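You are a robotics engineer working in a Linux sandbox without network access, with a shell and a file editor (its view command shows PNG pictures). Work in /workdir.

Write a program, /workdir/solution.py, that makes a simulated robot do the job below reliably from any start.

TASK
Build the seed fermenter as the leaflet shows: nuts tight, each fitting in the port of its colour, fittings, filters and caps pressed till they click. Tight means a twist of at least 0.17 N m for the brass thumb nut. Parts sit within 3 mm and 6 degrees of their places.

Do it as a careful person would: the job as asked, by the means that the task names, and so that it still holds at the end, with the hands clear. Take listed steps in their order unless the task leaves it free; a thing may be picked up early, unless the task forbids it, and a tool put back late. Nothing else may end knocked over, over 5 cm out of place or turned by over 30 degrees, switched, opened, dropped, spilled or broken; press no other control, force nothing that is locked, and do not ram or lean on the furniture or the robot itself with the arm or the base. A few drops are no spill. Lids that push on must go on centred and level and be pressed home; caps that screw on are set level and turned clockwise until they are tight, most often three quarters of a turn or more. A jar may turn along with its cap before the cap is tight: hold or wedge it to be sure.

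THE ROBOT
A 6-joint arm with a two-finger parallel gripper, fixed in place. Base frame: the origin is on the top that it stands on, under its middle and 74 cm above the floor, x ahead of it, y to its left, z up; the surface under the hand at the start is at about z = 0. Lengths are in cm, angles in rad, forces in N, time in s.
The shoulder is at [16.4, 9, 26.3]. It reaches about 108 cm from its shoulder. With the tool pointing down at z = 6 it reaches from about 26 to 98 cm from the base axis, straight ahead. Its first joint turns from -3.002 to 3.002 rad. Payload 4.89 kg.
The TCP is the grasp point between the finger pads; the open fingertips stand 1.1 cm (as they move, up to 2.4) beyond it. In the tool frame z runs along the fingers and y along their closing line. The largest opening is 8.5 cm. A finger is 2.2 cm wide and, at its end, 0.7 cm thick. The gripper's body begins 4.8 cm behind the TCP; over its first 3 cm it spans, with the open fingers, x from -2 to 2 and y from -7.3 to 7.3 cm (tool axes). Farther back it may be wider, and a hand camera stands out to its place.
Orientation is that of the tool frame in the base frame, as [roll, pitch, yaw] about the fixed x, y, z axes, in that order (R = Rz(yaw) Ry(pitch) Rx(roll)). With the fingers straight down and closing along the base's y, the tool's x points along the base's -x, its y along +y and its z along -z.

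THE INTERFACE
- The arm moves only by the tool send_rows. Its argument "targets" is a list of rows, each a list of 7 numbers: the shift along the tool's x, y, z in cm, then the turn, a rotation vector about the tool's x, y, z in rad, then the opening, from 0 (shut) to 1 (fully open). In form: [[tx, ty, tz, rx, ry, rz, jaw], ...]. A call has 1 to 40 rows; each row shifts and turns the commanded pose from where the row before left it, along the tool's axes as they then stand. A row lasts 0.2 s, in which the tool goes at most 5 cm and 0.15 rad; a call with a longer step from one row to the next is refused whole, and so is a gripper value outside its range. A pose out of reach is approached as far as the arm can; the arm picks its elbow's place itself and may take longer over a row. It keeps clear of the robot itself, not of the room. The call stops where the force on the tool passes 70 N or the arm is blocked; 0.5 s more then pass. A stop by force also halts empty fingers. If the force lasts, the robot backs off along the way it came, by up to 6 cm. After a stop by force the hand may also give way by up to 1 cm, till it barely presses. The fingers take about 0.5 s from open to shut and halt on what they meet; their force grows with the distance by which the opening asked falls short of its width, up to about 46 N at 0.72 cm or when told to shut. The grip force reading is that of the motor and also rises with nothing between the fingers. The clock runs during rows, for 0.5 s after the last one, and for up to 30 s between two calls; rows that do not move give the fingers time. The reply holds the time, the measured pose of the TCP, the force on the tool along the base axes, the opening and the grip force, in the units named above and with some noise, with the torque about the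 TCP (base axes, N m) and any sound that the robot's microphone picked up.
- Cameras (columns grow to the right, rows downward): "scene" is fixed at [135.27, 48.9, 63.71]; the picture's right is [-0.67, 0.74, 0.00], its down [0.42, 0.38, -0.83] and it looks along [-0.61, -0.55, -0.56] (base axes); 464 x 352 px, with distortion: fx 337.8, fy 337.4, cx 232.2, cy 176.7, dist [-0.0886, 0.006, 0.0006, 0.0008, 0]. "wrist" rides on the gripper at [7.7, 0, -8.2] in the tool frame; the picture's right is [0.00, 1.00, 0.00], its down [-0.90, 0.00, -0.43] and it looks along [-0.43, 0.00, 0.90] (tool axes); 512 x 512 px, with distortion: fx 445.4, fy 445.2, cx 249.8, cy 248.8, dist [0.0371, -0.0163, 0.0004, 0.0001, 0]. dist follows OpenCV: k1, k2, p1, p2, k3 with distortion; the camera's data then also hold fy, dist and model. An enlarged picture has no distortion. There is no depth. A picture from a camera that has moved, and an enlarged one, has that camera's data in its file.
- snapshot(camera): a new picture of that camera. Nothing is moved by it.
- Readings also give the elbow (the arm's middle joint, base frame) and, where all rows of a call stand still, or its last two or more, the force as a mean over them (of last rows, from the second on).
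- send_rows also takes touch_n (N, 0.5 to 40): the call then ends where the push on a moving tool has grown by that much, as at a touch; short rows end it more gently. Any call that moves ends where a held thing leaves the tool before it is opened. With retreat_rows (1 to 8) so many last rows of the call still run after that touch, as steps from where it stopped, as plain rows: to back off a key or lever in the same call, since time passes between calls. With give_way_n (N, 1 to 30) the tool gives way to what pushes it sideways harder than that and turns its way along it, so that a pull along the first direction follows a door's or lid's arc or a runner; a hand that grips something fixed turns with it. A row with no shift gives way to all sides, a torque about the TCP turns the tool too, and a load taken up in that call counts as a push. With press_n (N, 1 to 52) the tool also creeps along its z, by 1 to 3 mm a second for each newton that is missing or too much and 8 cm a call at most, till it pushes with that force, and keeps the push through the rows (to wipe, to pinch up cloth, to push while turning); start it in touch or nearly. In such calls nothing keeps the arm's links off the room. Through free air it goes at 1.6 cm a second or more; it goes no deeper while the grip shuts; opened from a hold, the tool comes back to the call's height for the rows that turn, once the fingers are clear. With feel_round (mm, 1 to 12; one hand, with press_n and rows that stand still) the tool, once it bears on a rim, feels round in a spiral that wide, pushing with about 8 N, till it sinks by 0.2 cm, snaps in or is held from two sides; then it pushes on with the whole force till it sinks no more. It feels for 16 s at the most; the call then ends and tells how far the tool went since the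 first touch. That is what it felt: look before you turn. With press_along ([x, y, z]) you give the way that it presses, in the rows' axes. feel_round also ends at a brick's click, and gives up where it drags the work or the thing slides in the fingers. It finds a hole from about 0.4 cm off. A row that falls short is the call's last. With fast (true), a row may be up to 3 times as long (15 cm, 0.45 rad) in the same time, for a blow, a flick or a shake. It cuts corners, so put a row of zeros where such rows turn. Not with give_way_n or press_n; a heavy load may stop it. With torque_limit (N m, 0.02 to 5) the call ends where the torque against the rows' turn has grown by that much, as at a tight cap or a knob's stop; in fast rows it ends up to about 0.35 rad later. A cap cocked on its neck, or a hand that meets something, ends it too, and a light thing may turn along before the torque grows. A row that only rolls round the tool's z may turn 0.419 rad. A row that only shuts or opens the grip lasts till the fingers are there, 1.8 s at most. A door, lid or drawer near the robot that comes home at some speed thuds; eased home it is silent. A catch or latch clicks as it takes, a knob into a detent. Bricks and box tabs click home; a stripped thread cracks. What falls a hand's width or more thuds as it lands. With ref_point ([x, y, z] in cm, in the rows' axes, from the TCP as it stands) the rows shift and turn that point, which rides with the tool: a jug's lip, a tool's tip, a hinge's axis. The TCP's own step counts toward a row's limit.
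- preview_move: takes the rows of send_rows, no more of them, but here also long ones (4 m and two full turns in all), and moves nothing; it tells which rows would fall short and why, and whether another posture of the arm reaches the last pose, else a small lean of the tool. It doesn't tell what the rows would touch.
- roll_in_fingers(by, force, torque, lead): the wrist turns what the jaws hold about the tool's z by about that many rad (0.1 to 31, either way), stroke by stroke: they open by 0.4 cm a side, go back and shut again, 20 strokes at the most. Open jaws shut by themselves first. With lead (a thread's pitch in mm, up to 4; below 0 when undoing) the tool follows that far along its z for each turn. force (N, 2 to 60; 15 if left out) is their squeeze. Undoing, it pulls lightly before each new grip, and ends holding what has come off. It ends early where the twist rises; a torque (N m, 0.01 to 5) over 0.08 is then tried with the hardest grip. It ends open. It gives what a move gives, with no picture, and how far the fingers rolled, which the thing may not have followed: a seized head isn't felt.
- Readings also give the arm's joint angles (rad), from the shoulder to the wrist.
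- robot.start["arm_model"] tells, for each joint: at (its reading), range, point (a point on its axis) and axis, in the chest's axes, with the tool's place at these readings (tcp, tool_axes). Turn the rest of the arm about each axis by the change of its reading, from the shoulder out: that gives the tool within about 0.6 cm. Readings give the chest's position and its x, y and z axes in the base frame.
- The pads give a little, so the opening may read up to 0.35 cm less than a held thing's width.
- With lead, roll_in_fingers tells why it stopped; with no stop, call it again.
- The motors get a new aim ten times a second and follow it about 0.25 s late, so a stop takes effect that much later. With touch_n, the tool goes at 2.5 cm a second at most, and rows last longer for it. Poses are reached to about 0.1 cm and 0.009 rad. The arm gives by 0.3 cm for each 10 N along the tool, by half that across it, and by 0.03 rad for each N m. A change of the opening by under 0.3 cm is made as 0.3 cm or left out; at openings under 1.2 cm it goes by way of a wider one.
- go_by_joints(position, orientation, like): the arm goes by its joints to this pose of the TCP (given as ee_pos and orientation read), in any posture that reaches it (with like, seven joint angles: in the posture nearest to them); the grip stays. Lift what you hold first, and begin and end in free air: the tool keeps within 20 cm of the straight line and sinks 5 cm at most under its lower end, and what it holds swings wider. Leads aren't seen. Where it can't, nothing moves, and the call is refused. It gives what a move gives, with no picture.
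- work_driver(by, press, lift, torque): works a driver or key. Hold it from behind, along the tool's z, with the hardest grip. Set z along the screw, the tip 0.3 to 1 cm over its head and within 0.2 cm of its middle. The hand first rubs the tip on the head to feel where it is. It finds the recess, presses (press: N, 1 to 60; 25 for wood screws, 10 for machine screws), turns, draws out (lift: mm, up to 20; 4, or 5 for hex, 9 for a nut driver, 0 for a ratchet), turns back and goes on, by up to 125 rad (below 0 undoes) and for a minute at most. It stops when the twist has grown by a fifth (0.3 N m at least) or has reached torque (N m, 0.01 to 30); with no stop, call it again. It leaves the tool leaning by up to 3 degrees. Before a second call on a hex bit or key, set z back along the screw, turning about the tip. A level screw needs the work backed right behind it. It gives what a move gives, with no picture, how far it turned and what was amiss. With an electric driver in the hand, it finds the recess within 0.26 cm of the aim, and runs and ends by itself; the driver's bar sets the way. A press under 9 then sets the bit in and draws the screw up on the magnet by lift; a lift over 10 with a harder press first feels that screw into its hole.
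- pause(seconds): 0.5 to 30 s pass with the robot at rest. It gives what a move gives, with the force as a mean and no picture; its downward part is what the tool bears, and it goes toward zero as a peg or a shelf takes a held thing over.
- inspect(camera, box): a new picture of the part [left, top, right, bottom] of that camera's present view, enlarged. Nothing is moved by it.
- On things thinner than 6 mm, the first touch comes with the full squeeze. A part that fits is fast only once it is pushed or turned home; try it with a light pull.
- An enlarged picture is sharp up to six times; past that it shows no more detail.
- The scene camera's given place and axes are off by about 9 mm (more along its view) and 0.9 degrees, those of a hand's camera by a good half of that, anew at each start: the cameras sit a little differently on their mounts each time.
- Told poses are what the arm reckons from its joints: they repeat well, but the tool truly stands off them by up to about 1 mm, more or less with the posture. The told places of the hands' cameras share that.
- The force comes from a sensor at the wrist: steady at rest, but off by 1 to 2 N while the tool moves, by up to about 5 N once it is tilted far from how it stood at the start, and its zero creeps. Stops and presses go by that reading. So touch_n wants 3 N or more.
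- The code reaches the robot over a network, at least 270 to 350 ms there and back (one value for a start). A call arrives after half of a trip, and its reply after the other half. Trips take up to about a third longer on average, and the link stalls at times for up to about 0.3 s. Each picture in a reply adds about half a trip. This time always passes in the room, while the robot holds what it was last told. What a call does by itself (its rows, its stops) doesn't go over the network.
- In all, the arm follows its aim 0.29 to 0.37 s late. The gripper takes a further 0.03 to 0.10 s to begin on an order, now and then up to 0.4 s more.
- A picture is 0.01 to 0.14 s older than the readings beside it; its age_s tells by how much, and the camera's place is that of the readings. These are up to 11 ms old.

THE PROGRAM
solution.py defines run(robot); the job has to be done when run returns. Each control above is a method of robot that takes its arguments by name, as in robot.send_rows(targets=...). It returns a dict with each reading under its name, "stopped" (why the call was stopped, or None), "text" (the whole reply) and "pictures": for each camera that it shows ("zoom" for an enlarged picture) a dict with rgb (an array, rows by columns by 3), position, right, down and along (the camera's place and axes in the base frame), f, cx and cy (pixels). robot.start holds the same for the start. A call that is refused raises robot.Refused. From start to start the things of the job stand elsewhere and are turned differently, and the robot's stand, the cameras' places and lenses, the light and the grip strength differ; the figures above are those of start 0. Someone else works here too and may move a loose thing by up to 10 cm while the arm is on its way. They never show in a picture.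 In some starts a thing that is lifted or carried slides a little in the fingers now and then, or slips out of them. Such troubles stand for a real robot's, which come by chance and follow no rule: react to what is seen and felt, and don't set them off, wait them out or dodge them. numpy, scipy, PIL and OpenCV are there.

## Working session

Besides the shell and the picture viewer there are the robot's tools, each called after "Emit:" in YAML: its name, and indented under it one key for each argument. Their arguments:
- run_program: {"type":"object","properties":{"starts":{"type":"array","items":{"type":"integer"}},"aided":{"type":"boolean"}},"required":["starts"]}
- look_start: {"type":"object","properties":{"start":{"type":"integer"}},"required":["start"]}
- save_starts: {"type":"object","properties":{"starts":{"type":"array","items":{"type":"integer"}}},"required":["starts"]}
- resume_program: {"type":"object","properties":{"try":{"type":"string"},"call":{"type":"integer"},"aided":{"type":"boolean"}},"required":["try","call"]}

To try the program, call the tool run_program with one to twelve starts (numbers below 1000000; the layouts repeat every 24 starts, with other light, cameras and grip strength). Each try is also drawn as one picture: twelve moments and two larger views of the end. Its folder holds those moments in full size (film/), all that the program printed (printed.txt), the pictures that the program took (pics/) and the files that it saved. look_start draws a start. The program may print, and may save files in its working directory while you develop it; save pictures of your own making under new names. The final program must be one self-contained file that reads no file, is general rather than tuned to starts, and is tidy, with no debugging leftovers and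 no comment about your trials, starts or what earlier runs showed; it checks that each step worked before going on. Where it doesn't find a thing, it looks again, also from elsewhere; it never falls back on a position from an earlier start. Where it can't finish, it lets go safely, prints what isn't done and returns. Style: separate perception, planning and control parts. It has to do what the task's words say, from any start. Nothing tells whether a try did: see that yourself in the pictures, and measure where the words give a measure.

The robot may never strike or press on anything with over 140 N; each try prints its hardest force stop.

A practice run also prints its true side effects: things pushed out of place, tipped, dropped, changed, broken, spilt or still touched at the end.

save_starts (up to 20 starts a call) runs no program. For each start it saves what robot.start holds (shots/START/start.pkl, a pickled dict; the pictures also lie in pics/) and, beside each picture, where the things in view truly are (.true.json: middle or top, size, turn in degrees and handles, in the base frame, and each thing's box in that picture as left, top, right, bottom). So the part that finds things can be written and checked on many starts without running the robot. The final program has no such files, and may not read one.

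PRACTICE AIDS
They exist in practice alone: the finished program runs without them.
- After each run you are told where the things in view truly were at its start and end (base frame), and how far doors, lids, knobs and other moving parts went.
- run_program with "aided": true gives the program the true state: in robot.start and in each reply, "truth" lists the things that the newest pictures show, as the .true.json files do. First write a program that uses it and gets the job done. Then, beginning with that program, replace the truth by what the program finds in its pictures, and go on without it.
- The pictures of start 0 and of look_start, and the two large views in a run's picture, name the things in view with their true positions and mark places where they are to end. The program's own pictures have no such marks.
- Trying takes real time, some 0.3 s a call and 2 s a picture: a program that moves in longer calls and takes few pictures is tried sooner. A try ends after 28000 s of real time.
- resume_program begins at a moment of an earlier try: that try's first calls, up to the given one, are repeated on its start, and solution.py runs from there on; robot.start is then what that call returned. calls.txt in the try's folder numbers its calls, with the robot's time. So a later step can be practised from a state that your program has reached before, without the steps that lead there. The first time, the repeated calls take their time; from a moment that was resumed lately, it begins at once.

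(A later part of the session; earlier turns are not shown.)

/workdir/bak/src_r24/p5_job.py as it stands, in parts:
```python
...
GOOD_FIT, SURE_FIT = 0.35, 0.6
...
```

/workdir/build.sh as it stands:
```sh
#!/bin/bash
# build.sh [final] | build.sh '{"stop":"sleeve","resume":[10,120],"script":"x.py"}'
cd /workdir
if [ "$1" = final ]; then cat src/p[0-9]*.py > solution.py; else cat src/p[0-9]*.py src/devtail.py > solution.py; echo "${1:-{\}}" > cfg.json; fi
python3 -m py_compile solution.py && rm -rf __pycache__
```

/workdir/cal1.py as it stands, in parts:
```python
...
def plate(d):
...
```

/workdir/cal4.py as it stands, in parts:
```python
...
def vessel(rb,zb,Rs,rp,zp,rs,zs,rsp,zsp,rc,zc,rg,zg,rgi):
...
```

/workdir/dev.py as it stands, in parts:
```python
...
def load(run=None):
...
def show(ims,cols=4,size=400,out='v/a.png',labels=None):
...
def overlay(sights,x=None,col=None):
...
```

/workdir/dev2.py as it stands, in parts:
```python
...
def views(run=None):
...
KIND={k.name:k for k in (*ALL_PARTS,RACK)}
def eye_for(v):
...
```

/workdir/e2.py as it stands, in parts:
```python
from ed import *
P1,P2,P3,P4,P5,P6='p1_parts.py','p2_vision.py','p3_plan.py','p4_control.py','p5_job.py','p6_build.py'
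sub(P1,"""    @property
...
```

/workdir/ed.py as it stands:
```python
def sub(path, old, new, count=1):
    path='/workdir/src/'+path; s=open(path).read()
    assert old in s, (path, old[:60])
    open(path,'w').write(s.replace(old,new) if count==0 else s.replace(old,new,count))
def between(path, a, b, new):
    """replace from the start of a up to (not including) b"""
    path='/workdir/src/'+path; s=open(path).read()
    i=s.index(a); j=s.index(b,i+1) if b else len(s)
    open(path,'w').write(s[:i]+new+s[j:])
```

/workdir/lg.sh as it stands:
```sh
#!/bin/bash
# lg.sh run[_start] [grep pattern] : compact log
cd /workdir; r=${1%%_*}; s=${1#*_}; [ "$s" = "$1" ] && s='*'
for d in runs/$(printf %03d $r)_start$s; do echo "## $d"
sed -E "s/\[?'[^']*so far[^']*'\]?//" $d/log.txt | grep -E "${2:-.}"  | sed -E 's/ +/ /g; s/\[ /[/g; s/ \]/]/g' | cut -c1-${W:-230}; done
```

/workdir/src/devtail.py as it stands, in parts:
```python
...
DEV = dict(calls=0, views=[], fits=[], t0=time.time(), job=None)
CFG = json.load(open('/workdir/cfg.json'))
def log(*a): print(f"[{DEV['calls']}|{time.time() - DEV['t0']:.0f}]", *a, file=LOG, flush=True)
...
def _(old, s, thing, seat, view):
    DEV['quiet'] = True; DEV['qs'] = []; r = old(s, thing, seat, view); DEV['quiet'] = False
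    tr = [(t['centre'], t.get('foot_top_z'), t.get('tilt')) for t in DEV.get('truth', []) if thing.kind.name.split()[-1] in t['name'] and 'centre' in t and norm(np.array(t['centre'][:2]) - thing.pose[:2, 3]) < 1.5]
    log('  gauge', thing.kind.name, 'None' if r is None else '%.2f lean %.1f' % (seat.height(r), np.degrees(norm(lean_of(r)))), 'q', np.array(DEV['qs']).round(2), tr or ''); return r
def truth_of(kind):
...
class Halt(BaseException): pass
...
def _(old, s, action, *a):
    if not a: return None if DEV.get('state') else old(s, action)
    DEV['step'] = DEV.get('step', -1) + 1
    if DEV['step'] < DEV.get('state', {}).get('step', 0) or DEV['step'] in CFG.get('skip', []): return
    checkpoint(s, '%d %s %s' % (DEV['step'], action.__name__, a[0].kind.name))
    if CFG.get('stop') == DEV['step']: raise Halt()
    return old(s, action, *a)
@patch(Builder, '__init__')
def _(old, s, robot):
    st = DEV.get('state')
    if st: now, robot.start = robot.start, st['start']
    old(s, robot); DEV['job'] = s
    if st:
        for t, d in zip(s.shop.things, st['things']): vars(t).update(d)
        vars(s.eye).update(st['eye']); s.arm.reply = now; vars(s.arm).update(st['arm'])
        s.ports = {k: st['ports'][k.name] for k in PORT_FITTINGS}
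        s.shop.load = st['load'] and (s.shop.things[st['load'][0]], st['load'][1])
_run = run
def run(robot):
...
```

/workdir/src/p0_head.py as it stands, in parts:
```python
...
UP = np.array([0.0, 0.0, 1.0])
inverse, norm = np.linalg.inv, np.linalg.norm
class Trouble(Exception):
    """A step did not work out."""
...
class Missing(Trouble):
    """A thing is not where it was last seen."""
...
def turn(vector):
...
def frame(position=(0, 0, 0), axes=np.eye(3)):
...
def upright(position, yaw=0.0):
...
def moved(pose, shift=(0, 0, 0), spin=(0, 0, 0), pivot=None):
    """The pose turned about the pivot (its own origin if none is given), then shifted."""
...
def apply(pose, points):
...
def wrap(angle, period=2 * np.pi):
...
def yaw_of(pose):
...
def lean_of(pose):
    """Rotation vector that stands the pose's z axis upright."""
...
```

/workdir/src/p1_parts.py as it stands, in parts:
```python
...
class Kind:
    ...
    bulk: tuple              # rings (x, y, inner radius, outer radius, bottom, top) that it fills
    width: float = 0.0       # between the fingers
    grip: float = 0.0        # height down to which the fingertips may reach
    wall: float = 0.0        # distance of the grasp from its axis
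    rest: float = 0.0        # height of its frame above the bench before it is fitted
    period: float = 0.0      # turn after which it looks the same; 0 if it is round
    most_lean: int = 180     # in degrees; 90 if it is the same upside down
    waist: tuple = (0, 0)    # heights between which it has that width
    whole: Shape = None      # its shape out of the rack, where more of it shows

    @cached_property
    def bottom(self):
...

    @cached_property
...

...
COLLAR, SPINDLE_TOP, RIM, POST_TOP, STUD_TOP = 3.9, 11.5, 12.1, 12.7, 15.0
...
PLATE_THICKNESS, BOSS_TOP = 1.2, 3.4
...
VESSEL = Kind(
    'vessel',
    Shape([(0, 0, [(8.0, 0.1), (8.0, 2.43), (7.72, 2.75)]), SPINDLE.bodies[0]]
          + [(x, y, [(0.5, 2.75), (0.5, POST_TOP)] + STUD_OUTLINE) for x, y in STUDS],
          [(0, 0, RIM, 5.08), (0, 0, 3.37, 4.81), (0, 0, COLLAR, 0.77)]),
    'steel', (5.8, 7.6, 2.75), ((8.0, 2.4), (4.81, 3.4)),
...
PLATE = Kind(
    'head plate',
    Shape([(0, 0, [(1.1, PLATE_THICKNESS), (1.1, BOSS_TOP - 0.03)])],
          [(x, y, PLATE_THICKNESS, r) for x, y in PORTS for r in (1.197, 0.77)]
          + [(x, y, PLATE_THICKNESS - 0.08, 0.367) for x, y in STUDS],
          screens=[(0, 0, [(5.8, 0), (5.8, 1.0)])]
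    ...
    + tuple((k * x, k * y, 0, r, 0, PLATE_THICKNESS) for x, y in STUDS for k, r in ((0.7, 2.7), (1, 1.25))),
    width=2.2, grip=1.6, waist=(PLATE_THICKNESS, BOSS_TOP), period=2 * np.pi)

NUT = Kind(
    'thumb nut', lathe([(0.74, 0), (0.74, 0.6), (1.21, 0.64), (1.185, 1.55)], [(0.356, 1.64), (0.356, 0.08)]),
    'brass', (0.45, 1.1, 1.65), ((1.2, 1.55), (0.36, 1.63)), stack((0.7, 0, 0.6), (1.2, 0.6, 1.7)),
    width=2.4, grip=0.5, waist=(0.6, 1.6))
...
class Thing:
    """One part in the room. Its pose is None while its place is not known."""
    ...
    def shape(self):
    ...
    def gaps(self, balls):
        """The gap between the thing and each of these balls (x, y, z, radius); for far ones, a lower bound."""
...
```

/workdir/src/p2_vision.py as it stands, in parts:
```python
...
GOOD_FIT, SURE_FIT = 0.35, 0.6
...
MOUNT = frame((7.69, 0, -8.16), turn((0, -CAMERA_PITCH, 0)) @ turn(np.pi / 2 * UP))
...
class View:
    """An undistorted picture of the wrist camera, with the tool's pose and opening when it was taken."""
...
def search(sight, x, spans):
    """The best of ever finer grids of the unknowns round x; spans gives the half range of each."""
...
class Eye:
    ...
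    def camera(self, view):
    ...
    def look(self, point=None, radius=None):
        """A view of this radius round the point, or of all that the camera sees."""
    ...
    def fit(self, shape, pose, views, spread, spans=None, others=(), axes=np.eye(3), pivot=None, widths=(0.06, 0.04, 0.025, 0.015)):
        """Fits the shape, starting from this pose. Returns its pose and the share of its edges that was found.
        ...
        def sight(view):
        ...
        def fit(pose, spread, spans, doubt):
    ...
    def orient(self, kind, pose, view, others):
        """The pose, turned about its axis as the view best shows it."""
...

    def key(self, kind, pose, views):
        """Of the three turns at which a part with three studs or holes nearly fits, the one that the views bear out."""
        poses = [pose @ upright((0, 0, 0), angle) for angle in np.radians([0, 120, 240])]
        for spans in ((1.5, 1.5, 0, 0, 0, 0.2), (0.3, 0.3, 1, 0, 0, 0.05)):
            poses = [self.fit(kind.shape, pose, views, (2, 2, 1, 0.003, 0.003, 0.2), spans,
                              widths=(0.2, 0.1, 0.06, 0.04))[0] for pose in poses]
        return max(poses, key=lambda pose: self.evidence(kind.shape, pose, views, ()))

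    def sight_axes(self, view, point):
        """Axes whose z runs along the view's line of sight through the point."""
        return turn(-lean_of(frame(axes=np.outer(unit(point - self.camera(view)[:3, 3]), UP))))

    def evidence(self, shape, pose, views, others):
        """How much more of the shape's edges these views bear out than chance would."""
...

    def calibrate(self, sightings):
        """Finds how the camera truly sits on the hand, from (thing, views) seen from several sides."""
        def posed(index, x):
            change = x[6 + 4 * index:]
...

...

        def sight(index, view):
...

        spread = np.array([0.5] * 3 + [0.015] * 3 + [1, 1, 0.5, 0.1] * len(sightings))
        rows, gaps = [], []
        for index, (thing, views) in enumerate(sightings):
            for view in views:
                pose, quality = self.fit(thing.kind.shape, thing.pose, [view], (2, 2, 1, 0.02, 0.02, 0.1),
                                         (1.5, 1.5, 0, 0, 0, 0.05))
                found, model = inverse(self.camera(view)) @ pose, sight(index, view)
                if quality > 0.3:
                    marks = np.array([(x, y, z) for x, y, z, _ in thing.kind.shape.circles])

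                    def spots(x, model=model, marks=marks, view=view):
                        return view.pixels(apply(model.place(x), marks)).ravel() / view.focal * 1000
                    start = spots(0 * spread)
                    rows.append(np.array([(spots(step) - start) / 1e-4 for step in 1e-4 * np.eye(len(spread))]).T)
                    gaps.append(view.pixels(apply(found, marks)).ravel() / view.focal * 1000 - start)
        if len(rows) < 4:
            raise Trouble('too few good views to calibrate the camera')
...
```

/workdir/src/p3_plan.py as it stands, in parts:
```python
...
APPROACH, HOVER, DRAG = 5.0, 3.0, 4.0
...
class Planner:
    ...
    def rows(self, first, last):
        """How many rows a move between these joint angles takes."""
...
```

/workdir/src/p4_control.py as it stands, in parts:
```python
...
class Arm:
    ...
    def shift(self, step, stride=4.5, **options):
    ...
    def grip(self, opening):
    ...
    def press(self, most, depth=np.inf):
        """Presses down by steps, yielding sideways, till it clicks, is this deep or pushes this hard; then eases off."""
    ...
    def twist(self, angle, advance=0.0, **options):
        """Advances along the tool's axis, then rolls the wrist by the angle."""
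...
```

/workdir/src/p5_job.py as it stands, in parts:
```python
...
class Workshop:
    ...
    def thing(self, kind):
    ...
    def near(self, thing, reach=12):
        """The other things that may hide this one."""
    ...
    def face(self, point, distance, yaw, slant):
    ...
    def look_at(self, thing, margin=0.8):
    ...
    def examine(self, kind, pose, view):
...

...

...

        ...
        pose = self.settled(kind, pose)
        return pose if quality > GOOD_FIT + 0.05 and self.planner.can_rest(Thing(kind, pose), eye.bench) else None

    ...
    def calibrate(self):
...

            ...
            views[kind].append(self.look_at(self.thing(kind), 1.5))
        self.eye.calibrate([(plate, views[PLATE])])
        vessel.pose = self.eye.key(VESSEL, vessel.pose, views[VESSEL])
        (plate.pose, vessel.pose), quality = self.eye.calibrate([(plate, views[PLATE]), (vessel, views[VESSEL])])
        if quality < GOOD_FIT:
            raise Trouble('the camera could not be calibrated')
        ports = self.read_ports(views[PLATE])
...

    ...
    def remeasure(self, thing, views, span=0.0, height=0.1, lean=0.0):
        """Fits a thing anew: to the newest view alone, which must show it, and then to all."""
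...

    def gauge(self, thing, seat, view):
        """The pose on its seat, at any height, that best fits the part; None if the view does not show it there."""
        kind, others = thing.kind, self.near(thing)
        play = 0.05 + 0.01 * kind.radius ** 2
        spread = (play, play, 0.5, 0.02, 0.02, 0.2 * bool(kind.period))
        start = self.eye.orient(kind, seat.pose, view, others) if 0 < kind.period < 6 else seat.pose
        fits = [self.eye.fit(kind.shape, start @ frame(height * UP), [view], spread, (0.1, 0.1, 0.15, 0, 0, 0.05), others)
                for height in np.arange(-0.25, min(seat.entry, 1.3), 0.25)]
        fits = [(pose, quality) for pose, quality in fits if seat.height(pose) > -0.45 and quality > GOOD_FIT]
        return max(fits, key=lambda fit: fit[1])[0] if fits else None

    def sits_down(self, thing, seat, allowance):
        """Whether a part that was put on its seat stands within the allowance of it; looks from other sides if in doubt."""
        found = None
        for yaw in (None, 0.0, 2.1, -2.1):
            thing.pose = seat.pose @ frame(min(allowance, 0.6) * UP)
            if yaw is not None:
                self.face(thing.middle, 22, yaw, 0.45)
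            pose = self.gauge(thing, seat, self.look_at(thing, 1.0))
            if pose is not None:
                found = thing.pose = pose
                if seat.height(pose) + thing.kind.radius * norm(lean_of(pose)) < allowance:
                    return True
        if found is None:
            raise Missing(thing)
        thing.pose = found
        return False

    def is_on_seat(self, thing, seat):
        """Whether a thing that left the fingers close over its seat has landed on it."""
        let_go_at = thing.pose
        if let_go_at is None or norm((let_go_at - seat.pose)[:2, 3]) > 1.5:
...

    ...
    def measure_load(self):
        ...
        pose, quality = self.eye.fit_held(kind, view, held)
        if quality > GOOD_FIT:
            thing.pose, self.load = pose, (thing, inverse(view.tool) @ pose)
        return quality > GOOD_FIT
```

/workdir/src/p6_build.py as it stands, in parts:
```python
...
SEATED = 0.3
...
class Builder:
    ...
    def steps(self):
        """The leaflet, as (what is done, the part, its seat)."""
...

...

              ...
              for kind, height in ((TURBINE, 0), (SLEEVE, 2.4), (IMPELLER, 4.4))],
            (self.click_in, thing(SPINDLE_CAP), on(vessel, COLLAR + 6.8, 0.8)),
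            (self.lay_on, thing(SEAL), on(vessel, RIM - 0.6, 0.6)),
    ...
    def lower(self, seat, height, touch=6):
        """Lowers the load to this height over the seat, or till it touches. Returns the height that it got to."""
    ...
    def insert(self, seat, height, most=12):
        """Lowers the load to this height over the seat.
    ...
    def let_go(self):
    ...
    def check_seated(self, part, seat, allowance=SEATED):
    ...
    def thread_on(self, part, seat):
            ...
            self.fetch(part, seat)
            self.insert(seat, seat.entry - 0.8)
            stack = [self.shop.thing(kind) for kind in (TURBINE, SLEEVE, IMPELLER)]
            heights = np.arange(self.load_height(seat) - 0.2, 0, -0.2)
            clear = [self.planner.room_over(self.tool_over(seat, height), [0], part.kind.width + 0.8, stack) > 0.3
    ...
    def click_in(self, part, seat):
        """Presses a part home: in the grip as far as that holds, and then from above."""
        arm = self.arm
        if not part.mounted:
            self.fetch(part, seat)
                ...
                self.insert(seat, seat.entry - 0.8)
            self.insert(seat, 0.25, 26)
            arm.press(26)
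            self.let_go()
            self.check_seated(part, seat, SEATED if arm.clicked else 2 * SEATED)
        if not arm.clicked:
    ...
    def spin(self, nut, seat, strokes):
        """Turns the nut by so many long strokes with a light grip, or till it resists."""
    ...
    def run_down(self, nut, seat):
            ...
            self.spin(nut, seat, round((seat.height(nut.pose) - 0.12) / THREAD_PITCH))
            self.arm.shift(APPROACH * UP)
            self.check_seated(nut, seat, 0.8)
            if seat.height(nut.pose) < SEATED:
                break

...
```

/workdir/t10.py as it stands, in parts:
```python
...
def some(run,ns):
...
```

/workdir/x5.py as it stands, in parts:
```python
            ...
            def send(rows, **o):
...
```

```bash
cd /workdir && cat > a_.py <<'EOF'
from ed import *
between('p2_vision.py', "    def key(self, kind, pose, views):", "    def sight_axes(", '''    def key(self, kind, pose, views):
        """Of the three turns at which a part with three studs or holes nearly fits, the one that the views bear out."""
        poses = [pose]
        for spans in ((2.5, 2.5, 0, 0, 0, 0.2), (0.3, 0.3, 0, 0, 0, 0.2)):
            poses += [self.fit(kind.shape, pose @ upright((0, 0, 0), angle), views, (2, 2, 1, 0.003, 0.003, 0.2), spans,
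                               widths=(0.2, 0.1, 0.06, 0.04))[0] for angle in np.radians([0, 120, 240])]
            pose = max(poses, key=lambda pose: self.evidence(kind.shape, pose, views, ()))
        return pose

''')
between('p2_vision.py', "        for index, (thing, views) in enumerate(sightings):\n            for view in views:", "        if len(rows) < 4:", '''        for index, (thing, views) in enumerate(sightings):
            marks = np.array([(x, y, z) for x, y, z, _ in thing.kind.shape.circles])
            fits = [self.fit(thing.kind.shape, thing.pose, [view], (3, 3, 1, 0.02, 0.02, 0.1), (span, span, 0, 0, 0, 0.05),
                             widths=(0.2, 0.1, 0.06, 0.04, 0.025)) for view in views]
            for view, (pose, quality) in zip(views, fits):
                if quality > 0.7 * max(fit[1] for fit in fits):
                    place = sight(index, view).place
                    start = bearings(place(0 * spread), marks)
                    rows.append(np.array([(bearings(place(step), marks) - start) / 1e-4 for step in 1e-4 * np.eye(len(spread))]).T)
                    gaps.append(bearings(inverse(self.camera(view)) @ pose, marks) - start)
''')
sub('p2_vision.py', '''    def calibrate(self, sightings):
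        """Finds how the camera truly sits on the hand, from (thing, views) seen from several sides."""
''', '''    def calibrate(self, sightings, span):
        """Finds how the camera truly sits on the hand, from (thing, views) seen from several sides.

        The things may be as far as span from their poses. Returns their true poses and the quality of the fit.
        """
''')
sub('p2_vision.py', '''        spread = np.array([0.5] * 3 + [0.015] * 3''', '''        def bearings(pose, marks):
            points = apply(pose, marks)
            return 1000 * (points[:, :2] / points[:, 2:]).ravel()

        spread = np.array([0.5] * 3 + [0.015] * 3''')
between('p5_job.py', "        self.eye.calibrate([(plate, views[PLATE])])", "        if quality < GOOD_FIT:\n            raise Trouble('the camera", '''        (plate.pose,), _ = self.eye.calibrate([(plate, views[PLATE])], 3.0)
        plate.pose = self.eye.key(PLATE, plate.pose, views[PLATE])
        vessel.pose = self.eye.key(VESSEL, moved(vessel.pose, plate.pose[2, 3] * UP), views[VESSEL])
        (plate.pose, vessel.pose), quality = self.eye.calibrate([(plate, views[PLATE]), (vessel, views[VESSEL])], 0.5)
''')
EOF
python3 a_.py
cat > t11.py <<'EOF'
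from t10 import *
import re
rng=np.random.default_rng(int(sys.argv[1]))
TRUE={24:(172,-179),25:(-177,-155),26:(165,168),27:(169,173),28:(-179,-171),29:(172,179),30:(-170,169),31:(176,180),32:(-178,-160),33:(-173,-167),34:(177,-179),35:(-160,176)}
for s in eval(sys.argv[2]):
    V={}
    for d in pickle.load(open('keep/cal31_%d.pkl'%s,'rb')):
        v=View.__new__(View); vars(v).update(d); v.tensors={}; V[v.n]=v
    F=fits((31,s)); P0=[f for f in F if f['views']==[7]][0]['start']; V0=[f for f in F if len(f['views'])==3][0]['start']
    for trial in range(3):
        e=eye_for(V[7]); e.mount=MOUNT.copy(); pl,ve=Thing(PLATE,P0),Thing(VESSEL,V0)
        if trial:
            e.mount=MOUNT@frame(rng.normal(0,0.3,3),turn(rng.normal(0,0.005,3)))
            pl.pose=moved(P0,np.r_[rng.normal(0,0.4,2),0],UP*rng.normal(0,0.01)); ve.pose=moved(V0,np.r_[rng.normal(0,0.4,2),0],UP*(rng.normal(0,0.03)+rng.integers(3)*2.094))
        vp=[V[n] for n in range(7,18,2)]; vv=[V[n] for n in (19,21,23)]; t=time.time()
        try:
            (pl.pose,),q1=e.calibrate([(pl,vp)],3.0)
            if trial==2: pl.pose=pl.pose@upright((0,0,0),2.094)
            pl.pose=e.key(PLATE,pl.pose,vp); ve.pose=e.key(VESSEL,moved(ve.pose,pl.pose[2,3]*UP),vv)
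            (pl.pose,ve.pose),q=e.calibrate([(pl,vp),(ve,vv)],0.5)
            ev=[e.evidence(VESSEL.shape,e.fit(VESSEL.shape,ve.pose@upright((0,0,0),a),vv,(1,1,1,.003,.003,.2),(0.1,0.1,0,0,0,0.2))[0],vv,()) for a in (0,2.094,4.189)] if not trial else ''
            print(s,'q %.2f %.2f'%(q1,q),'mount',(inverse(MOUNT)@e.mount)[:3,3].round(2),'yaw err',np.degrees(wrap(np.array([yaw_of(ve.pose),yaw_of(pl.pose)])-np.radians(TRUE[s]))).round(1),'z %.2f %.2f'%(ve.pose[2,3],pl.pose[2,3]),'%.0fs'%(time.time()-t),np.round(ev) if ev else '',flush=True)
        except Trouble as tr: print(s,'TROUBLE',tr)
EOF
(python3 t11.py 1 'range(24,30)' > o1.txt 2>&1 &) ; python3 t11.py 2 'range(30,36)' > o2.txt 2>&1; sleep 15; cat o1.txt o2.txt
```

```text
24 q 0.93 0.80 mount [ 0.41 -0.36 -0.08] yaw err [ 0.1 -0.5] z 0.03 -0.02 4s [668. 525. 506.]
24 q 0.93 0.80 mount [ 0.41 -0.36 -0.08] yaw err [ 0.1 -0.5] z 0.03 -0.02 3s 
24 q 0.93 0.80 mount [ 0.41 -0.36 -0.08] yaw err [ 0.2 -0.4] z 0.03 -0.02 3s 
25 q 0.91 0.78 mount [-0.18  0.17 -0.27] yaw err [0.5 0.7] z 0.06 0.03 4s [609. 474. 430.]
25 q 0.92 0.78 mount [-0.18  0.17 -0.27] yaw err [0.5 0.6] z 0.06 0.03 3s 
25 q 0.91 0.78 mount [-0.18  0.17 -0.27] yaw err [0.5 0.7] z 0.06 0.03 3s 
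26 q 0.93 0.82 mount [-0.09 -0.22  0.29] yaw err [ 0.3 -0.1] z 0.02 0.01 4s [705. 569. 542.]
26 q 0.93 0.82 mount [-0.09 -0.22  0.29] yaw err [ 0.3 -0.1] z 0.02 0.01 3s 
26 q 0.93 0.82 mount [-0.09 -0.22  0.29] yaw err [ 0.3 -0.1] z 0.02 0.01 3s 
27 q 0.93 0.81 mount [-0.37  0.84  0.48] yaw err [0.3 0.1] z 0.04 0.02 4s [703. 532. 545.]
27 q 0.93 0.81 mount [-0.37  0.84  0.48] yaw err [0.3 0.1] z 0.04 0.02 3s 
27 q 0.93 0.81 mount [-0.37  0.84  0.48] yaw err [0.3 0.1] z 0.04 0.02 3s 
28 q 0.92 0.79 mount [ 0.72 -0.13  0.35] yaw err [-0.  0.] z -0.00 -0.05 4s [636. 506. 478.]
28 q 0.92 0.79 mount [ 0.72 -0.13  0.35] yaw err [-0.  0.] z -0.00 -0.05 3s 
28 q 0.92 0.79 mount [ 0.72 -0.13  0.35] yaw err [0. 0.] z -0.00 -0.05 3s 
29 q 0.92 0.77 mount [ 0.08 -0.3   0.26] yaw err [0.2 0.1] z 0.08 0.07 4s [565. 432. 408.]
29 q 0.92 0.77 mount [ 0.08 -0.3   0.26] yaw err [0.2 0.1] z 0.08 0.07 3s 
29 q 0.92 0.77 mount [ 0.08 -0.3   0.26] yaw err [0.2 0.1] z 0.08 0.07 3s 
30 q 0.90 0.76 mount [-0.2   0.04 -0.39] yaw err [-0.2 -0.4] z 0.02 -0.01 4s [553. 421. 413.]
30 q 0.90 0.76 mount [-0.2   0.04 -0.39] yaw err [-0.2 -0.4] z 0.02 -0.01 3s 
30 q 0.90 0.76 mount [-0.2   0.04 -0.39] yaw err [-0.2 -0.4] z 0.02 -0.01 3s 
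31 q 0.93 0.81 mount [ 0.4  -0.34  0.49] yaw err [-0.4 -0.5] z 0.01 -0.00 4s [708. 554. 525.]
31 q 0.93 0.81 mount [ 0.4  -0.34  0.49] yaw err [-0.4 -0.5] z 0.01 0.00 3s 
31 q 0.93 0.81 mount [ 0.4  -0.34  0.49] yaw err [-0.4 -0.5] z 0.01 -0.00 3s 
32 q 0.93 0.81 mount [ 0.13  0.46 -0.05] yaw err [ 0.3 -0.1] z 0.08 0.06 4s [719. 569. 546.]
32 q 0.93 0.81 mount [ 0.14  0.46 -0.05] yaw err [ 0.3 -0.1] z 0.08 0.06 3s 
32 q 0.93 0.81 mount [ 0.13  0.46 -0.06] yaw err [ 0.4 -0.1] z 0.08 0.06 3s 
33 q 0.94 0.80 mount [ 0.35 -0.08  1.1 ] yaw err [0.3 0.1] z 0.06 0.02 4s [679. 515. 502.]
33 q 0.94 0.81 mount [ 0.35 -0.08  1.1 ] yaw err [0.3 0.1] z 0.06 0.02 3s 
33 q 0.94 0.81 mount [ 0.35 -0.08  1.1 ] yaw err [0.3 0.1] z 0.06 0.02 3s 
34 q 0.95 0.81 mount [0.4  0.17 0.28] yaw err [ 0.1 -0.3] z -0.02 -0.05 4s [665. 515. 503.]
34 q 0.95 0.81 mount [0.4  0.17 0.28] yaw err [ 0.1 -0.3] z -0.02 -0.05 3s 
34 q 0.95 0.81 mount [0.4  0.17 0.28] yaw err [ 0.1 -0.3] z -0.02 -0.05 3s 
35 q 0.94 0.80 mount [ 0.04 -0.82  0.11] yaw err [-0.5 -0.4] z 0.10 0.06 4s [687. 562. 519.]
35 q 0.94 0.80 mount [ 0.04 -0.82  0.11] yaw err [-0.5 -0.4] z 0.10 0.06 3s 
35 q 0.94 0.80 mount [ 0.04 -0.82  0.11] yaw err [-0.5 -0.4] z 0.10 0.06 3s 
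```

```bash
cd /workdir && cat > qs.py <<'EOF'
import re,sys,glob,collections,numpy as np
G=collections.defaultdict(list);F=collections.defaultdict(list);H=collections.defaultdict(list)
for r in sys.argv[1:]:
  for d in sorted(glob.glob('/workdir/runs/%03d_start*'%int(r))):
    if d.endswith('031_start34'): continue
    on=False
    for l in open(d+'/log.txt'):
        on|='CHECKPOINT' in l
        if not on: continue
        m=re.search(r'gauge (.*?) ([-\d.]+|None) .*q \[([^]]*)\]',l)
        if m: G[m[1]].append((max(map(float,m[3].split())),m[2]))
        m=re.search(r'fit (.*?) \[\d+\] q ([\d.]+)',l)
        if m: F[m[1]].append(float(m[2]))
        m=re.search(r'in hand (.*?) q [\d.]+>([\d.]+)',l)
        if m: H[m[1]].append(float(m[2]))
for k in F:
    g=sorted(G.get(k,[])); hs=[float(h) for q,h in g if h!='None']
    print('%-19s'%k,'fit',np.sort(F[k])[:4],'med %.2f'%np.median(F[k]),'| hand',np.sort(H.get(k,[]))[:3],'| gauge',[q for q,h in g[:4]],'h %.2f..%.2f'%(min(hs),max(hs)) if hs else '')
EOF
python3 qs.py 31
```

```text
turbine             fit [0.69 0.7  0.71 0.74] med 0.77 | hand [0.6  0.61 0.61] | gauge [0.73, 0.74, 0.75, 0.77] h -0.20..0.24
vessel              fit [0.49 0.49 0.5  0.51] med 0.64 | hand [] | gauge [] 
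sleeve              fit [0.86 0.91 0.93 0.93] med 0.97 | hand [0.74 0.77 0.77] | gauge [0.84, 0.87, 0.93, 0.93] h 0.06..0.12
impeller            fit [0.7  0.71 0.72 0.72] med 0.77 | hand [0.58 0.6  0.61] | gauge [0.75, 0.75, 0.75, 0.75] h -0.01..0.14
spindle cap         fit [0.75 0.79 0.79 0.8 ] med 0.94 | hand [0.73 0.73 0.74] | gauge [0.84, 0.93, 0.94, 0.94] h 0.13..0.31
seal ring           fit [0.75 0.75 0.77 0.77] med 0.83 | hand [0.67 0.67 0.69] | gauge [0.78, 0.83, 0.83, 0.83] h -0.01..0.07
head plate          fit [0.73 0.74 0.74 0.74] med 0.90 | hand [0.86 0.86 0.88] | gauge [0.81, 0.85, 0.86, 0.87] h 0.04..0.11
thumb nut           fit [0.46 0.51 0.58 0.61] med 0.72 | hand [0.54 0.55 0.6 ] | gauge [0.41, 0.49, 0.5, 0.58] h -0.15..0.62
blanking bung       fit [0.71 0.73 0.74 0.75] med 0.79 | hand [0.61 0.62 0.63] | gauge [0.65, 0.69, 0.73, 0.74] h -0.22..0.66
acidity probe       fit [0.76 0.81 0.82 0.84] med 0.87 | hand [0.61 0.62 0.63] | gauge [0.72, 0.75, 0.8, 0.8] h 0.03..0.14
oxygen probe        fit [0.71 0.75 0.75 0.78] med 0.82 | hand [0.6  0.61 0.63] | gauge [0.8, 0.84, 0.84, 0.85] h 0.02..0.12
temperature sensor  fit [0.69 0.75 0.75 0.76] med 0.81 | hand [0.63 0.63 0.64] | gauge [0.75, 0.8, 0.8, 0.8] h -0.07..0.11
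air sparger         fit [0.64 0.64 0.65 0.68] med 0.74 | hand [0.6  0.6  0.62] | gauge [0.72, 0.74, 0.75, 0.77] h -0.07..0.12
sample pipe         fit [0.68 0.69 0.69 0.71] med 0.76 | hand [0.55 0.59 0.61] | gauge [0.8, 0.82, 0.83, 0.83] h -0.02..0.19
condenser           fit [0.67 0.68 0.69 0.69] med 0.76 | hand [0.64 0.65 0.65] | gauge [0.58, 0.61, 0.65, 0.69] h -0.05..0.10
sample cap          fit [0.74 0.75 0.77 0.83] med 0.91 | hand [0.68 0.71 0.72] | gauge [0.82, 0.84, 0.85, 0.86] h -0.14..0.03
inlet filter        fit [0.81 0.82 0.88 0.88] med 0.89 | hand [0.7  0.73 0.76] | gauge [0.88, 0.88, 0.88, 0.88] h -0.14..0.17
exhaust filter      fit [0.01 0.03 0.76 0.79] med 0.84 | hand [0.63 0.63 0.64] | gauge [0.71, 0.72, 0.73, 0.74] h -0.05..0.20
```

```bash
cd /workdir && grep -E "gauge thumb nut" runs/031_start*/log.txt | awk -F'q \\[' '{split($2,a,"[] ]+"); m=0; for(i in a) if(a[i]+0>m) m=a[i]+0; if(m<0.6) print $0}' | cut -c1-150; grep -E "fit thumb nut \[[0-9]+\] q 0.[45]" runs/031_start*/log.txt | cut -c1-120
cat > a_.py <<'EOF'
from t10 import *
ims=[];L=[]
for s,n in [(24,396),(24,430)]:
    v=some((31,s),[n])[n]; F=[f for f in fits((31,s)) if f['views']==[n]]; e=eye_for(v)
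    f=max(F,key=lambda f:f['q']); k=KIND[f['name']]; ims+= [v.rgb,overlay(e,k.shape,f['pose'],v)]; L+=['%d %d'%(s,n),'%.2f'%f['q']]
show(ims,4,400,labels=L)
EOF
python3 a_.py
```

```text
runs/031_start24/log.txt:[396|1464]   gauge thumb nut 0.40 lean 0.1 q [0.2  0.38 0.39 0.4  0.41] 
runs/031_start25/log.txt:[356|1279]   gauge thumb nut 0.21 lean 1.0 q [0.44 0.47 0.49 0.45 0.42] 
runs/031_start28/log.txt:[359|1283]   gauge thumb nut 0.17 lean 0.7 q [0.47 0.5  0.46 0.44 0.46] 
runs/031_start29/log.txt:[462|1616]   gauge thumb nut 0.11 lean 1.0 q [0.59 0.59 0.57 0.56 0.54] 
runs/031_start33/log.txt:[364|1311]   gauge thumb nut 0.18 lean 1.3 q [0.51 0.57 0.57 0.58 0.55] 
runs/031_start24/log.txt:[230|421]     fit thumb nut [230] q 0.46 d [-0.016  0.08   0.018 -0.014 -0.228 -3.215] at [ 64.
runs/031_start24/log.txt:[233|425]     fit thumb nut [233] q 0.51 d [ 0.025 -0.038 -0.201 -0.191 -1.052  2.604] at [ 64.
runs/031_start29/log.txt:[257|515]     fit thumb nut [257] q 0.58 d [ 0.05  -0.062 -0.038  0.     0.     0.   ] at [63.4
```

View /workdir/v/a.png

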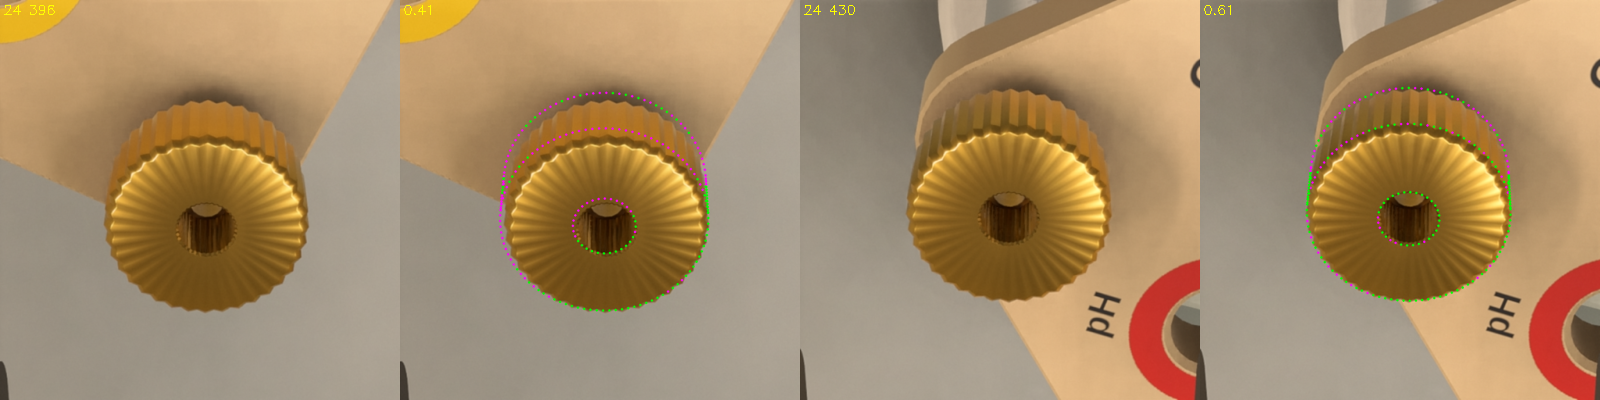

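```bash
cd /workdir && for s in 24 25 28; do W=120 ./lg.sh 31_$s | sed -n '/CHECKPOINT 12/,/CHECKPOINT 16/p' | grep -E 'CHECK|fit head' | cut -c1-110; done; W=260 ./lg.sh 31_25 | sed -n '/CHECKPOINT 13/,/CHECKPOINT 14/p'
```

```text
[362|1020] == CHECKPOINT 12 tighten thumb nut real 1020s t 684.0
[365|1023] fit head plate [365] q 0.97 d [0.007 -0.023 -0.007 0.019 -0.082 0.044] at [71.891 -1.276 12.701 0.0
[382|1214] == CHECKPOINT 13 tighten thumb nut real 1214s t 752.3
[385|1219] fit head plate [385] q 0.92 d [-0.144 0.034 0.032 -0.455 -0.45 0.53] at [71.747 -1.242 12.734 0.545
[401|1471] fit head plate [401] q 0.88 d [0.11 -0.041 -0.025 0.067 0.202 0.035] at [71.857 -1.283 12.709 0.477
[410|1526] == CHECKPOINT 14 tighten thumb nut real 1526s t 877.2
[413|1529] fit head plate [413] q 0.83 d [0.046 -0.048 -0.025 0.054 0.108 -0.283] at [71.903 -1.331 12.684 0.4
[430|1719] == CHECKPOINT 15 tighten thumb nut real 1719s t 935.0
[433|1723] fit head plate [433] q 0.95 d [-0.002 -0.031 0.021 0.194 -0.016 -0.36] at [71.902 -1.362 12.705 0.2
[442|1791] == CHECKPOINT 16 tighten thumb nut real 1791s t 963.4
[326|945] == CHECKPOINT 12 tighten thumb nut real 945s t 619.9
[329|948] fit head plate [329] q 0.91 d [-0.007 -0.028 -0.002 -0.046 0.025 0.007] at [71.287 -7.724 12.715 0.1
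[342|1069] == CHECKPOINT 13 tighten thumb nut real 1069s t 675.2
[345|1074] fit head plate [345] q 0.89 d [-0.195 -0.009 0.041 -0.323 -0.412 0.359] at [71.092 -7.733 12.756 0.
[356|1279] == CHECKPOINT 14 tighten thumb nut real 1279s t 775.8
[359|1284] fit head plate [359] q 0.85 d [0.08 -0.058 -0.033 0.092 0.137 -0.744] at [71.172 -7.791 12.723 0.42
[372|1442] == CHECKPOINT 15 tighten thumb nut real 1442s t 835.1
[375|1449] fit head plate [375] q 0.91 d [0.019 0.003 -0.013 0.095 -0.011 -0.317] at [71.191 -7.788 12.71 0.33
[384|1509] == CHECKPOINT 16 tighten thumb nut real 1509s t 868.7
[325|852] == CHECKPOINT 12 tighten thumb nut real 852s t 590.9
[328|854] fit head plate [328] q 0.92 d [-0.017 0.018 0.009 -0.078 -0.086 -0.371] at [70.983 -2.201 12.743 0.2
[345|1012] == CHECKPOINT 13 tighten thumb nut real 1012s t 655.5
[348|1017] fit head plate [348] q 0.90 d [-0.223 0.015 0.023 -0.133 -0.674 0.367] at [70.76 -2.186 12.766 0.36
[359|1283] == CHECKPOINT 14 tighten thumb nut real 1283s t 770.8
[362|1288] fit head plate [362] q 0.88 d [0.097 -0.073 -0.034 0.141 0.304 -0.699] at [70.857 -2.259 12.732 0.2
[379|1455] == CHECKPOINT 15 tighten thumb nut real 1455s t 831.1
[382|1459] fit head plate [382] q 0.91 d [0.004 -0.003 -0.03 -0.146 0.073 -0.133] at [70.861 -2.262 12.701 0.3
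[391|1519] == CHECKPOINT 16 tighten thumb nut real 1519s t 859.9
[342|1069] == CHECKPOINT 13 tighten thumb nut real 1069s t 675.2
[345|1074] fit head plate [345] q 0.89 d [-0.195 -0.009 0.041 -0.323 -0.412 0.359] at [71.092 -7.733 12.756 0.516 0.408 -175.888]
[347|1076] send_rows 4 [-0.14 0.15 1.36] {'touch_n': 12} -> z 18.66 F [-0.1, 0.6, 0.2] T [-0.09, -0.02, -0.01] o 3.19 g 0.0 
[348|1077] send_rows 4 [0. 0.02 1.59] {'touch_n': 6} -> z 17.13 F [-0.4, 0.1, 0.1] T [0.0, -0.06, 0.01] o 3.19 g 0.1 
[350|1086] send_rows 16 [0. 0. 0.1] {'torque_limit': 0.08} -> z 17.12 F [0.4, -0.1, -0.1] T [0.16, 0.09, 0.03] o 2.4 g 15.4 stopped in row 4: the torque grew by the amount asked; the commanded p 
[352|1132] roll_in_fingers 1 [0 0 0] {'by': 6.0, 'force': 15, 'torque': 0.25, 'lead': 1.0} -> z 17.03 F [0.27, -0.38, 0.07] T [0.04, 0.04, 0.0] o 3.56 g 0.0 ['fingers rolled: 6.004', 'strokes: 3']
[353|1245] roll_in_fingers 1 [0 0 0] {'by': 6.0, 'force': 15, 'torque': 0.25, 'lead': 1.0} -> z 16.98 F [0.06, 0.18, 0.49] T [-0.02, -0.01, 0.01] o 3.56 g 0.0 ['fingers rolled: 6.004', 'strokes: 6']
[354|1277] roll_in_fingers 1 [0 0 0] {'by': 6.0, 'force': 15, 'torque': 0.25, 'lead': 1.0} -> z 17.00 F [0.18, 0.18, 0.04] T [-0.04, 0.02, 0.0] o 3.56 g 0.1 the twist at the wrist rose to the torque asked for ['fingers rolled: 0.279', 'strokes: 2']
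[356|1279] gauge thumb nut 0.21 lean 1.0 q [0.44 0.47 0.49 0.45 0.42] 
[356|1279] == CHECKPOINT 14 tighten thumb nut real 1279s t 775.8
```

```bash
cd /workdir && for d in runs/031_start*; do echo -n "${d: -2}: "; sed -n '/CHECKPOINT 12/,/CHECKPOINT 18/p' $d/log.txt | grep -oE "CHECKPOINT 1[2-7]|fingers rolled: [0-9.]+|torque grew|left the tool|torque_limit" | sed -E 's/CHECKPOINT /| /; s/fingers rolled: //; s/torque grew/T/; s/left the tool/L/; s/torque_limit/s/' | tr '\n' ' '; echo; done; sed -n '/CHECKPOINT 17/,/CHECKPOINT 18/p' runs/031_start25/log.txt | cut -c1-330
```

```text
24: | 12 s s s T 1.065 | 13 s T 6.004 6.004 0.454 s T 0.017 | 14 s s s T 0.803 | 15 s T 0.0 | 16 s T 0.454 | 17 s T 0.279 
25: | 12 s s T 1.065 | 13 s T 6.004 6.004 0.279 | 14 s s L 1.833 | 15 s T 0.0 | 16 s T 0.628 | 17 s T 0.0 
26: | 12 s s s T 0.733 | 13 s T 6.004 6.004 0.628 | 14 s s s T 0.628 | 15 s T 0.0 | 16 s T 0.157 | 17 s T 0.157 
27: | 12 s s T 5.219 | 13 s T 6.004 6.004 1.536 | 14 s s s T 1.414 | 15 s T 0.0 | 16 s T 0.017 | 17 s T 0.0 
28: | 12 s s s T 0.541 | 13 s T 6.004 6.004 2.182 | 14 s s s T 0.716 | 15 s T 0.0 | 16 s T 0.454 | 17 s T 0.14 
29: | 12 s s s T 1.065 | 13 s T 6.004 6.004 0.541 | 14 s s s T 0.89 | 15 s T 0.0 | 16 s T 0.541 | 17 s T 1.082 
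30: | 12 s s s s T 1.414 | 13 s T 6.004 6.004 0.768 | 14 s s s L 3.142 | 15 s T 0.0 | 16 s T 0.628 | 17 s T 0.0 
31: | 12 s s s T 0.14 | 13 s T 2.147 | 14 s s T 0.314 | 15 s T 0.0 | 16 s T 0.0 | 17 s T 0.14 
32: | 12 s s s L 1.85 | 13 s T 6.004 6.004 1.78 | 14 s s s T 0.628 | 15 s T 0.0 | 16 s T 0.14 | 17 s T 0.244 
33: | 12 s s s T 1.466 | 13 s T 6.004 6.004 2.304 | 14 s s s T 1.431 | 15 s T 0.0 | 16 s T 0.454 | 17 s T 0.017 
34: 
35: | 12 s s s T 0.017 | 13 s s T 2.566 | 14 s s T 0.349 | 15 s T 0.017 | 16 s T 0.105 | 17 s T 0.017 
[396|1581] == CHECKPOINT 17 tighten thumb nut real 1581s t 899.7
[399|1584]     fit head plate [399] q 0.89 d [ 0.005  0.032 -0.016  0.095  0.094 -0.27 ] at [  71.165   -7.81    12.681    0.17     0.169 -176.976]
[401|1586]     send_rows 4 [-0.11  0.    1.36] {'touch_n': 12} -> z 18.41 F [0.4, 0.5, 0.7] T [-0.06, 0.05, 0.01] o 3.23 g 0.0  
[402|1587]     send_rows 5 [ 0.02 -0.01  1.61] {'touch_n': 6} -> z 16.77 F [0.3, 0.2, 0.8] T [-0.02, 0.04, -0.01] o 3.23 g 0.0  
[404|1599]     send_rows 16 [0.  0.  0.1] {'torque_limit': 0.08} -> z 16.72 F [0.6, 0.3, -0.2] T [0.05, -0.06, -0.1] o 2.4 g 16.9 stopped in row 3: the torque grew by the amount asked; the commanded p 
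[406|1639]     roll_in_fingers 1 [0 0 0] {'by': 6.0, 'force': 15, 'torque': 0.25, 'lead': 1.0} -> z 16.83 F [-0.36, -0.37, -0.09] T [0.05, -0.06, 0.01] o 3.56 g 0.0 the twist at the wrist rose to the torque asked for ['fingers rolled: 0.0', 'strokes: 2']
[408|1641]   gauge thumb nut -0.11 lean 0.5 q [0.71 0.71 0.41 0.4  0.32] 
[408|1641] == CHECKPOINT 18 click_in blanking bung real 1641s t 928.6
```

```bash
cd /workdir && cat > a_.py <<'EOF'
from ed import *
sub('p1_parts.py', """    whole: Shape = None      # its shape out of the rack, where more of it shows
""", """    whole: Shape = None      # its shape out of the rack, where more of it shows
    least_fit: float = 0.35  # share of its edges that a picture must confirm, to show it in a pose
""")
sub('p1_parts.py', "waist=(PLATE_THICKNESS, BOSS_TOP), period=2 * np.pi)", "waist=(PLATE_THICKNESS, BOSS_TOP), period=2 * np.pi, least_fit=0.55)")
sub('p5_job.py', """        if quality < GOOD_FIT:
            raise Missing(thing)""", """        if quality < kind.least_fit:
            raise Missing(thing)""")
between('p5_job.py', "    def gauge(self, thing, seat, view):", "    def is_on_seat(", '''    def gauge(self, thing, seat, view):
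        """The pose on its seat, at any height, that best fits the part, and how well it does."""
        kind, others = thing.kind, self.near(thing)
        play = 0.05 + 0.01 * kind.radius ** 2
        spread = (play, play, 0.5, 0.02, 0.02, 0.2 * bool(kind.period))
        start = self.eye.orient(kind, seat.pose, view, others) if 0 < kind.period < 6 else seat.pose
        fits = [self.eye.fit(kind.shape, start @ frame(height * UP), [view], spread, (0.1, 0.1, 0.15, 0, 0, 0.05), others)
                for height in np.arange(-0.25, min(seat.entry, 1.3), 0.25)]
        return max(((pose, quality * (seat.height(pose) > -0.45)) for pose, quality in fits), key=lambda fit: fit[1])

    def sits_down(self, thing, seat, allowance):
        """Whether a part that was put on its seat stands within the allowance of it; looks from other sides if in doubt."""
        def is_down():
            return seat.height(thing.pose) + thing.kind.radius * norm(lean_of(thing.pose)) < allowance

        expected, fits = seat.pose @ frame(min(allowance, 0.6) * UP), []
        for yaw in (None, 0.0, 2.1, -2.1):
            thing.pose = expected
            if yaw is not None:
                self.face(thing.middle, 22, yaw, 0.45)
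            thing.pose, quality = self.gauge(thing, seat, self.look_at(thing, 1.0))
            if quality > SURE_FIT and is_down():
                return True
            fits.append((thing.pose, quality))
        thing.pose, quality = max(fits, key=lambda fit: fit[1])
        if quality < thing.kind.least_fit:
            thing.pose = expected
            raise Missing(thing)
        return is_down()

''')
sub('p5_job.py', """        if quality > GOOD_FIT:
            thing.pose, self.load = pose, (thing, inverse(view.tool) @ pose)
        return quality > GOOD_FIT""", """        if quality > kind.least_fit:
            thing.pose, self.load = pose, (thing, inverse(view.tool) @ pose)
        return quality > kind.least_fit""")
sub('p5_job.py', "quality > GOOD_FIT + 0.05 and", "quality > kind.least_fit + 0.05 and")
sub('p6_build.py', "on(vessel, COLLAR + 6.8, 0.8)", "on(vessel, COLLAR + 6.9, 0.7)")
sub('p6_build.py', """                self.insert(seat, seat.entry - 0.8)
            self.lower(seat, -0.2, 5)""", """                self.insert(seat, seat.entry - 0.8)
                self.insert(seat, 0.5)
            self.lower(seat, -0.2, 5)""")
sub('p6_build.py', """            self.insert(seat, 0.25, 26)
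            arm.press(26)
            self.let_go()
            self.check_seated(part, seat, SEATED if arm.clicked else 2 * SEATED)""", """            self.insert(seat, snug, 26)
            arm.press(26)
            self.let_go()
            self.check_seated(part, seat, SEATED if arm.clicked else SEATED + snug + 0.1)""")
sub('p6_build.py', '''and then from above."""
        arm = self.arm
''', '''and then from above."""
        arm, snug = self.arm, np.clip(seat.entry - 0.65, 0.2, 0.5)
''')
sub('p6_build.py', """        self.arm.shift(APPROACH * UP)
        self.check_seated(nut, seat, 0.8)
        if not is_tight""", """        self.arm.shift(APPROACH * UP)
        self.shop.remeasure(self.shop.base, [self.eye.look()], 0.5, 0.1, 0.02)
        self.check_seated(nut, seat, 0.8)
        if not is_tight""")
sub('devtail.py', """    log('  gauge', thing.kind.name, 'None' if r is None else '%.2f lean %.1f' % (seat.height(r), np.degrees(norm(lean_of(r))))""", """    log('  gauge', thing.kind.name, 'None' if r[1] < 0.35 else '%.2f lean %.1f' % (seat.height(r[0]), np.degrees(norm(lean_of(r[0]))))""")
sub('devtail.py', """    if CFG.get('stop') == DEV['step']: raise Halt()
""", """    if CFG.get('stop') == DEV['step']: raise Halt()
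    if CFG.get('probe') and DEV['step'] == 18:
        for _, nut, seat in s.steps()[6:9]:
            s.spin(nut, seat, 0); s.arm.grip(0); T = []
            def tz():
                s.arm.send(np.zeros((2, 6))); return s.arm.reply['ft_torque'][2]
            zero = np.mean([tz() for _ in range(3)])
            for k in range(14):
                s.arm.twist(0.03); T.append(np.mean([tz(), tz()]) - zero)
                if abs(T[-1]) > 0.23: break
            s.arm.grip(NUT.width + 0.9); s.arm.shift(APPROACH * UP)
            log('PROBE', np.round(T, 2))
""")
EOF
python3 a_.py && ./build.sh '{"probe":1}'
rm -f runs/02*/views.pkl
```

```text
(no output)
```

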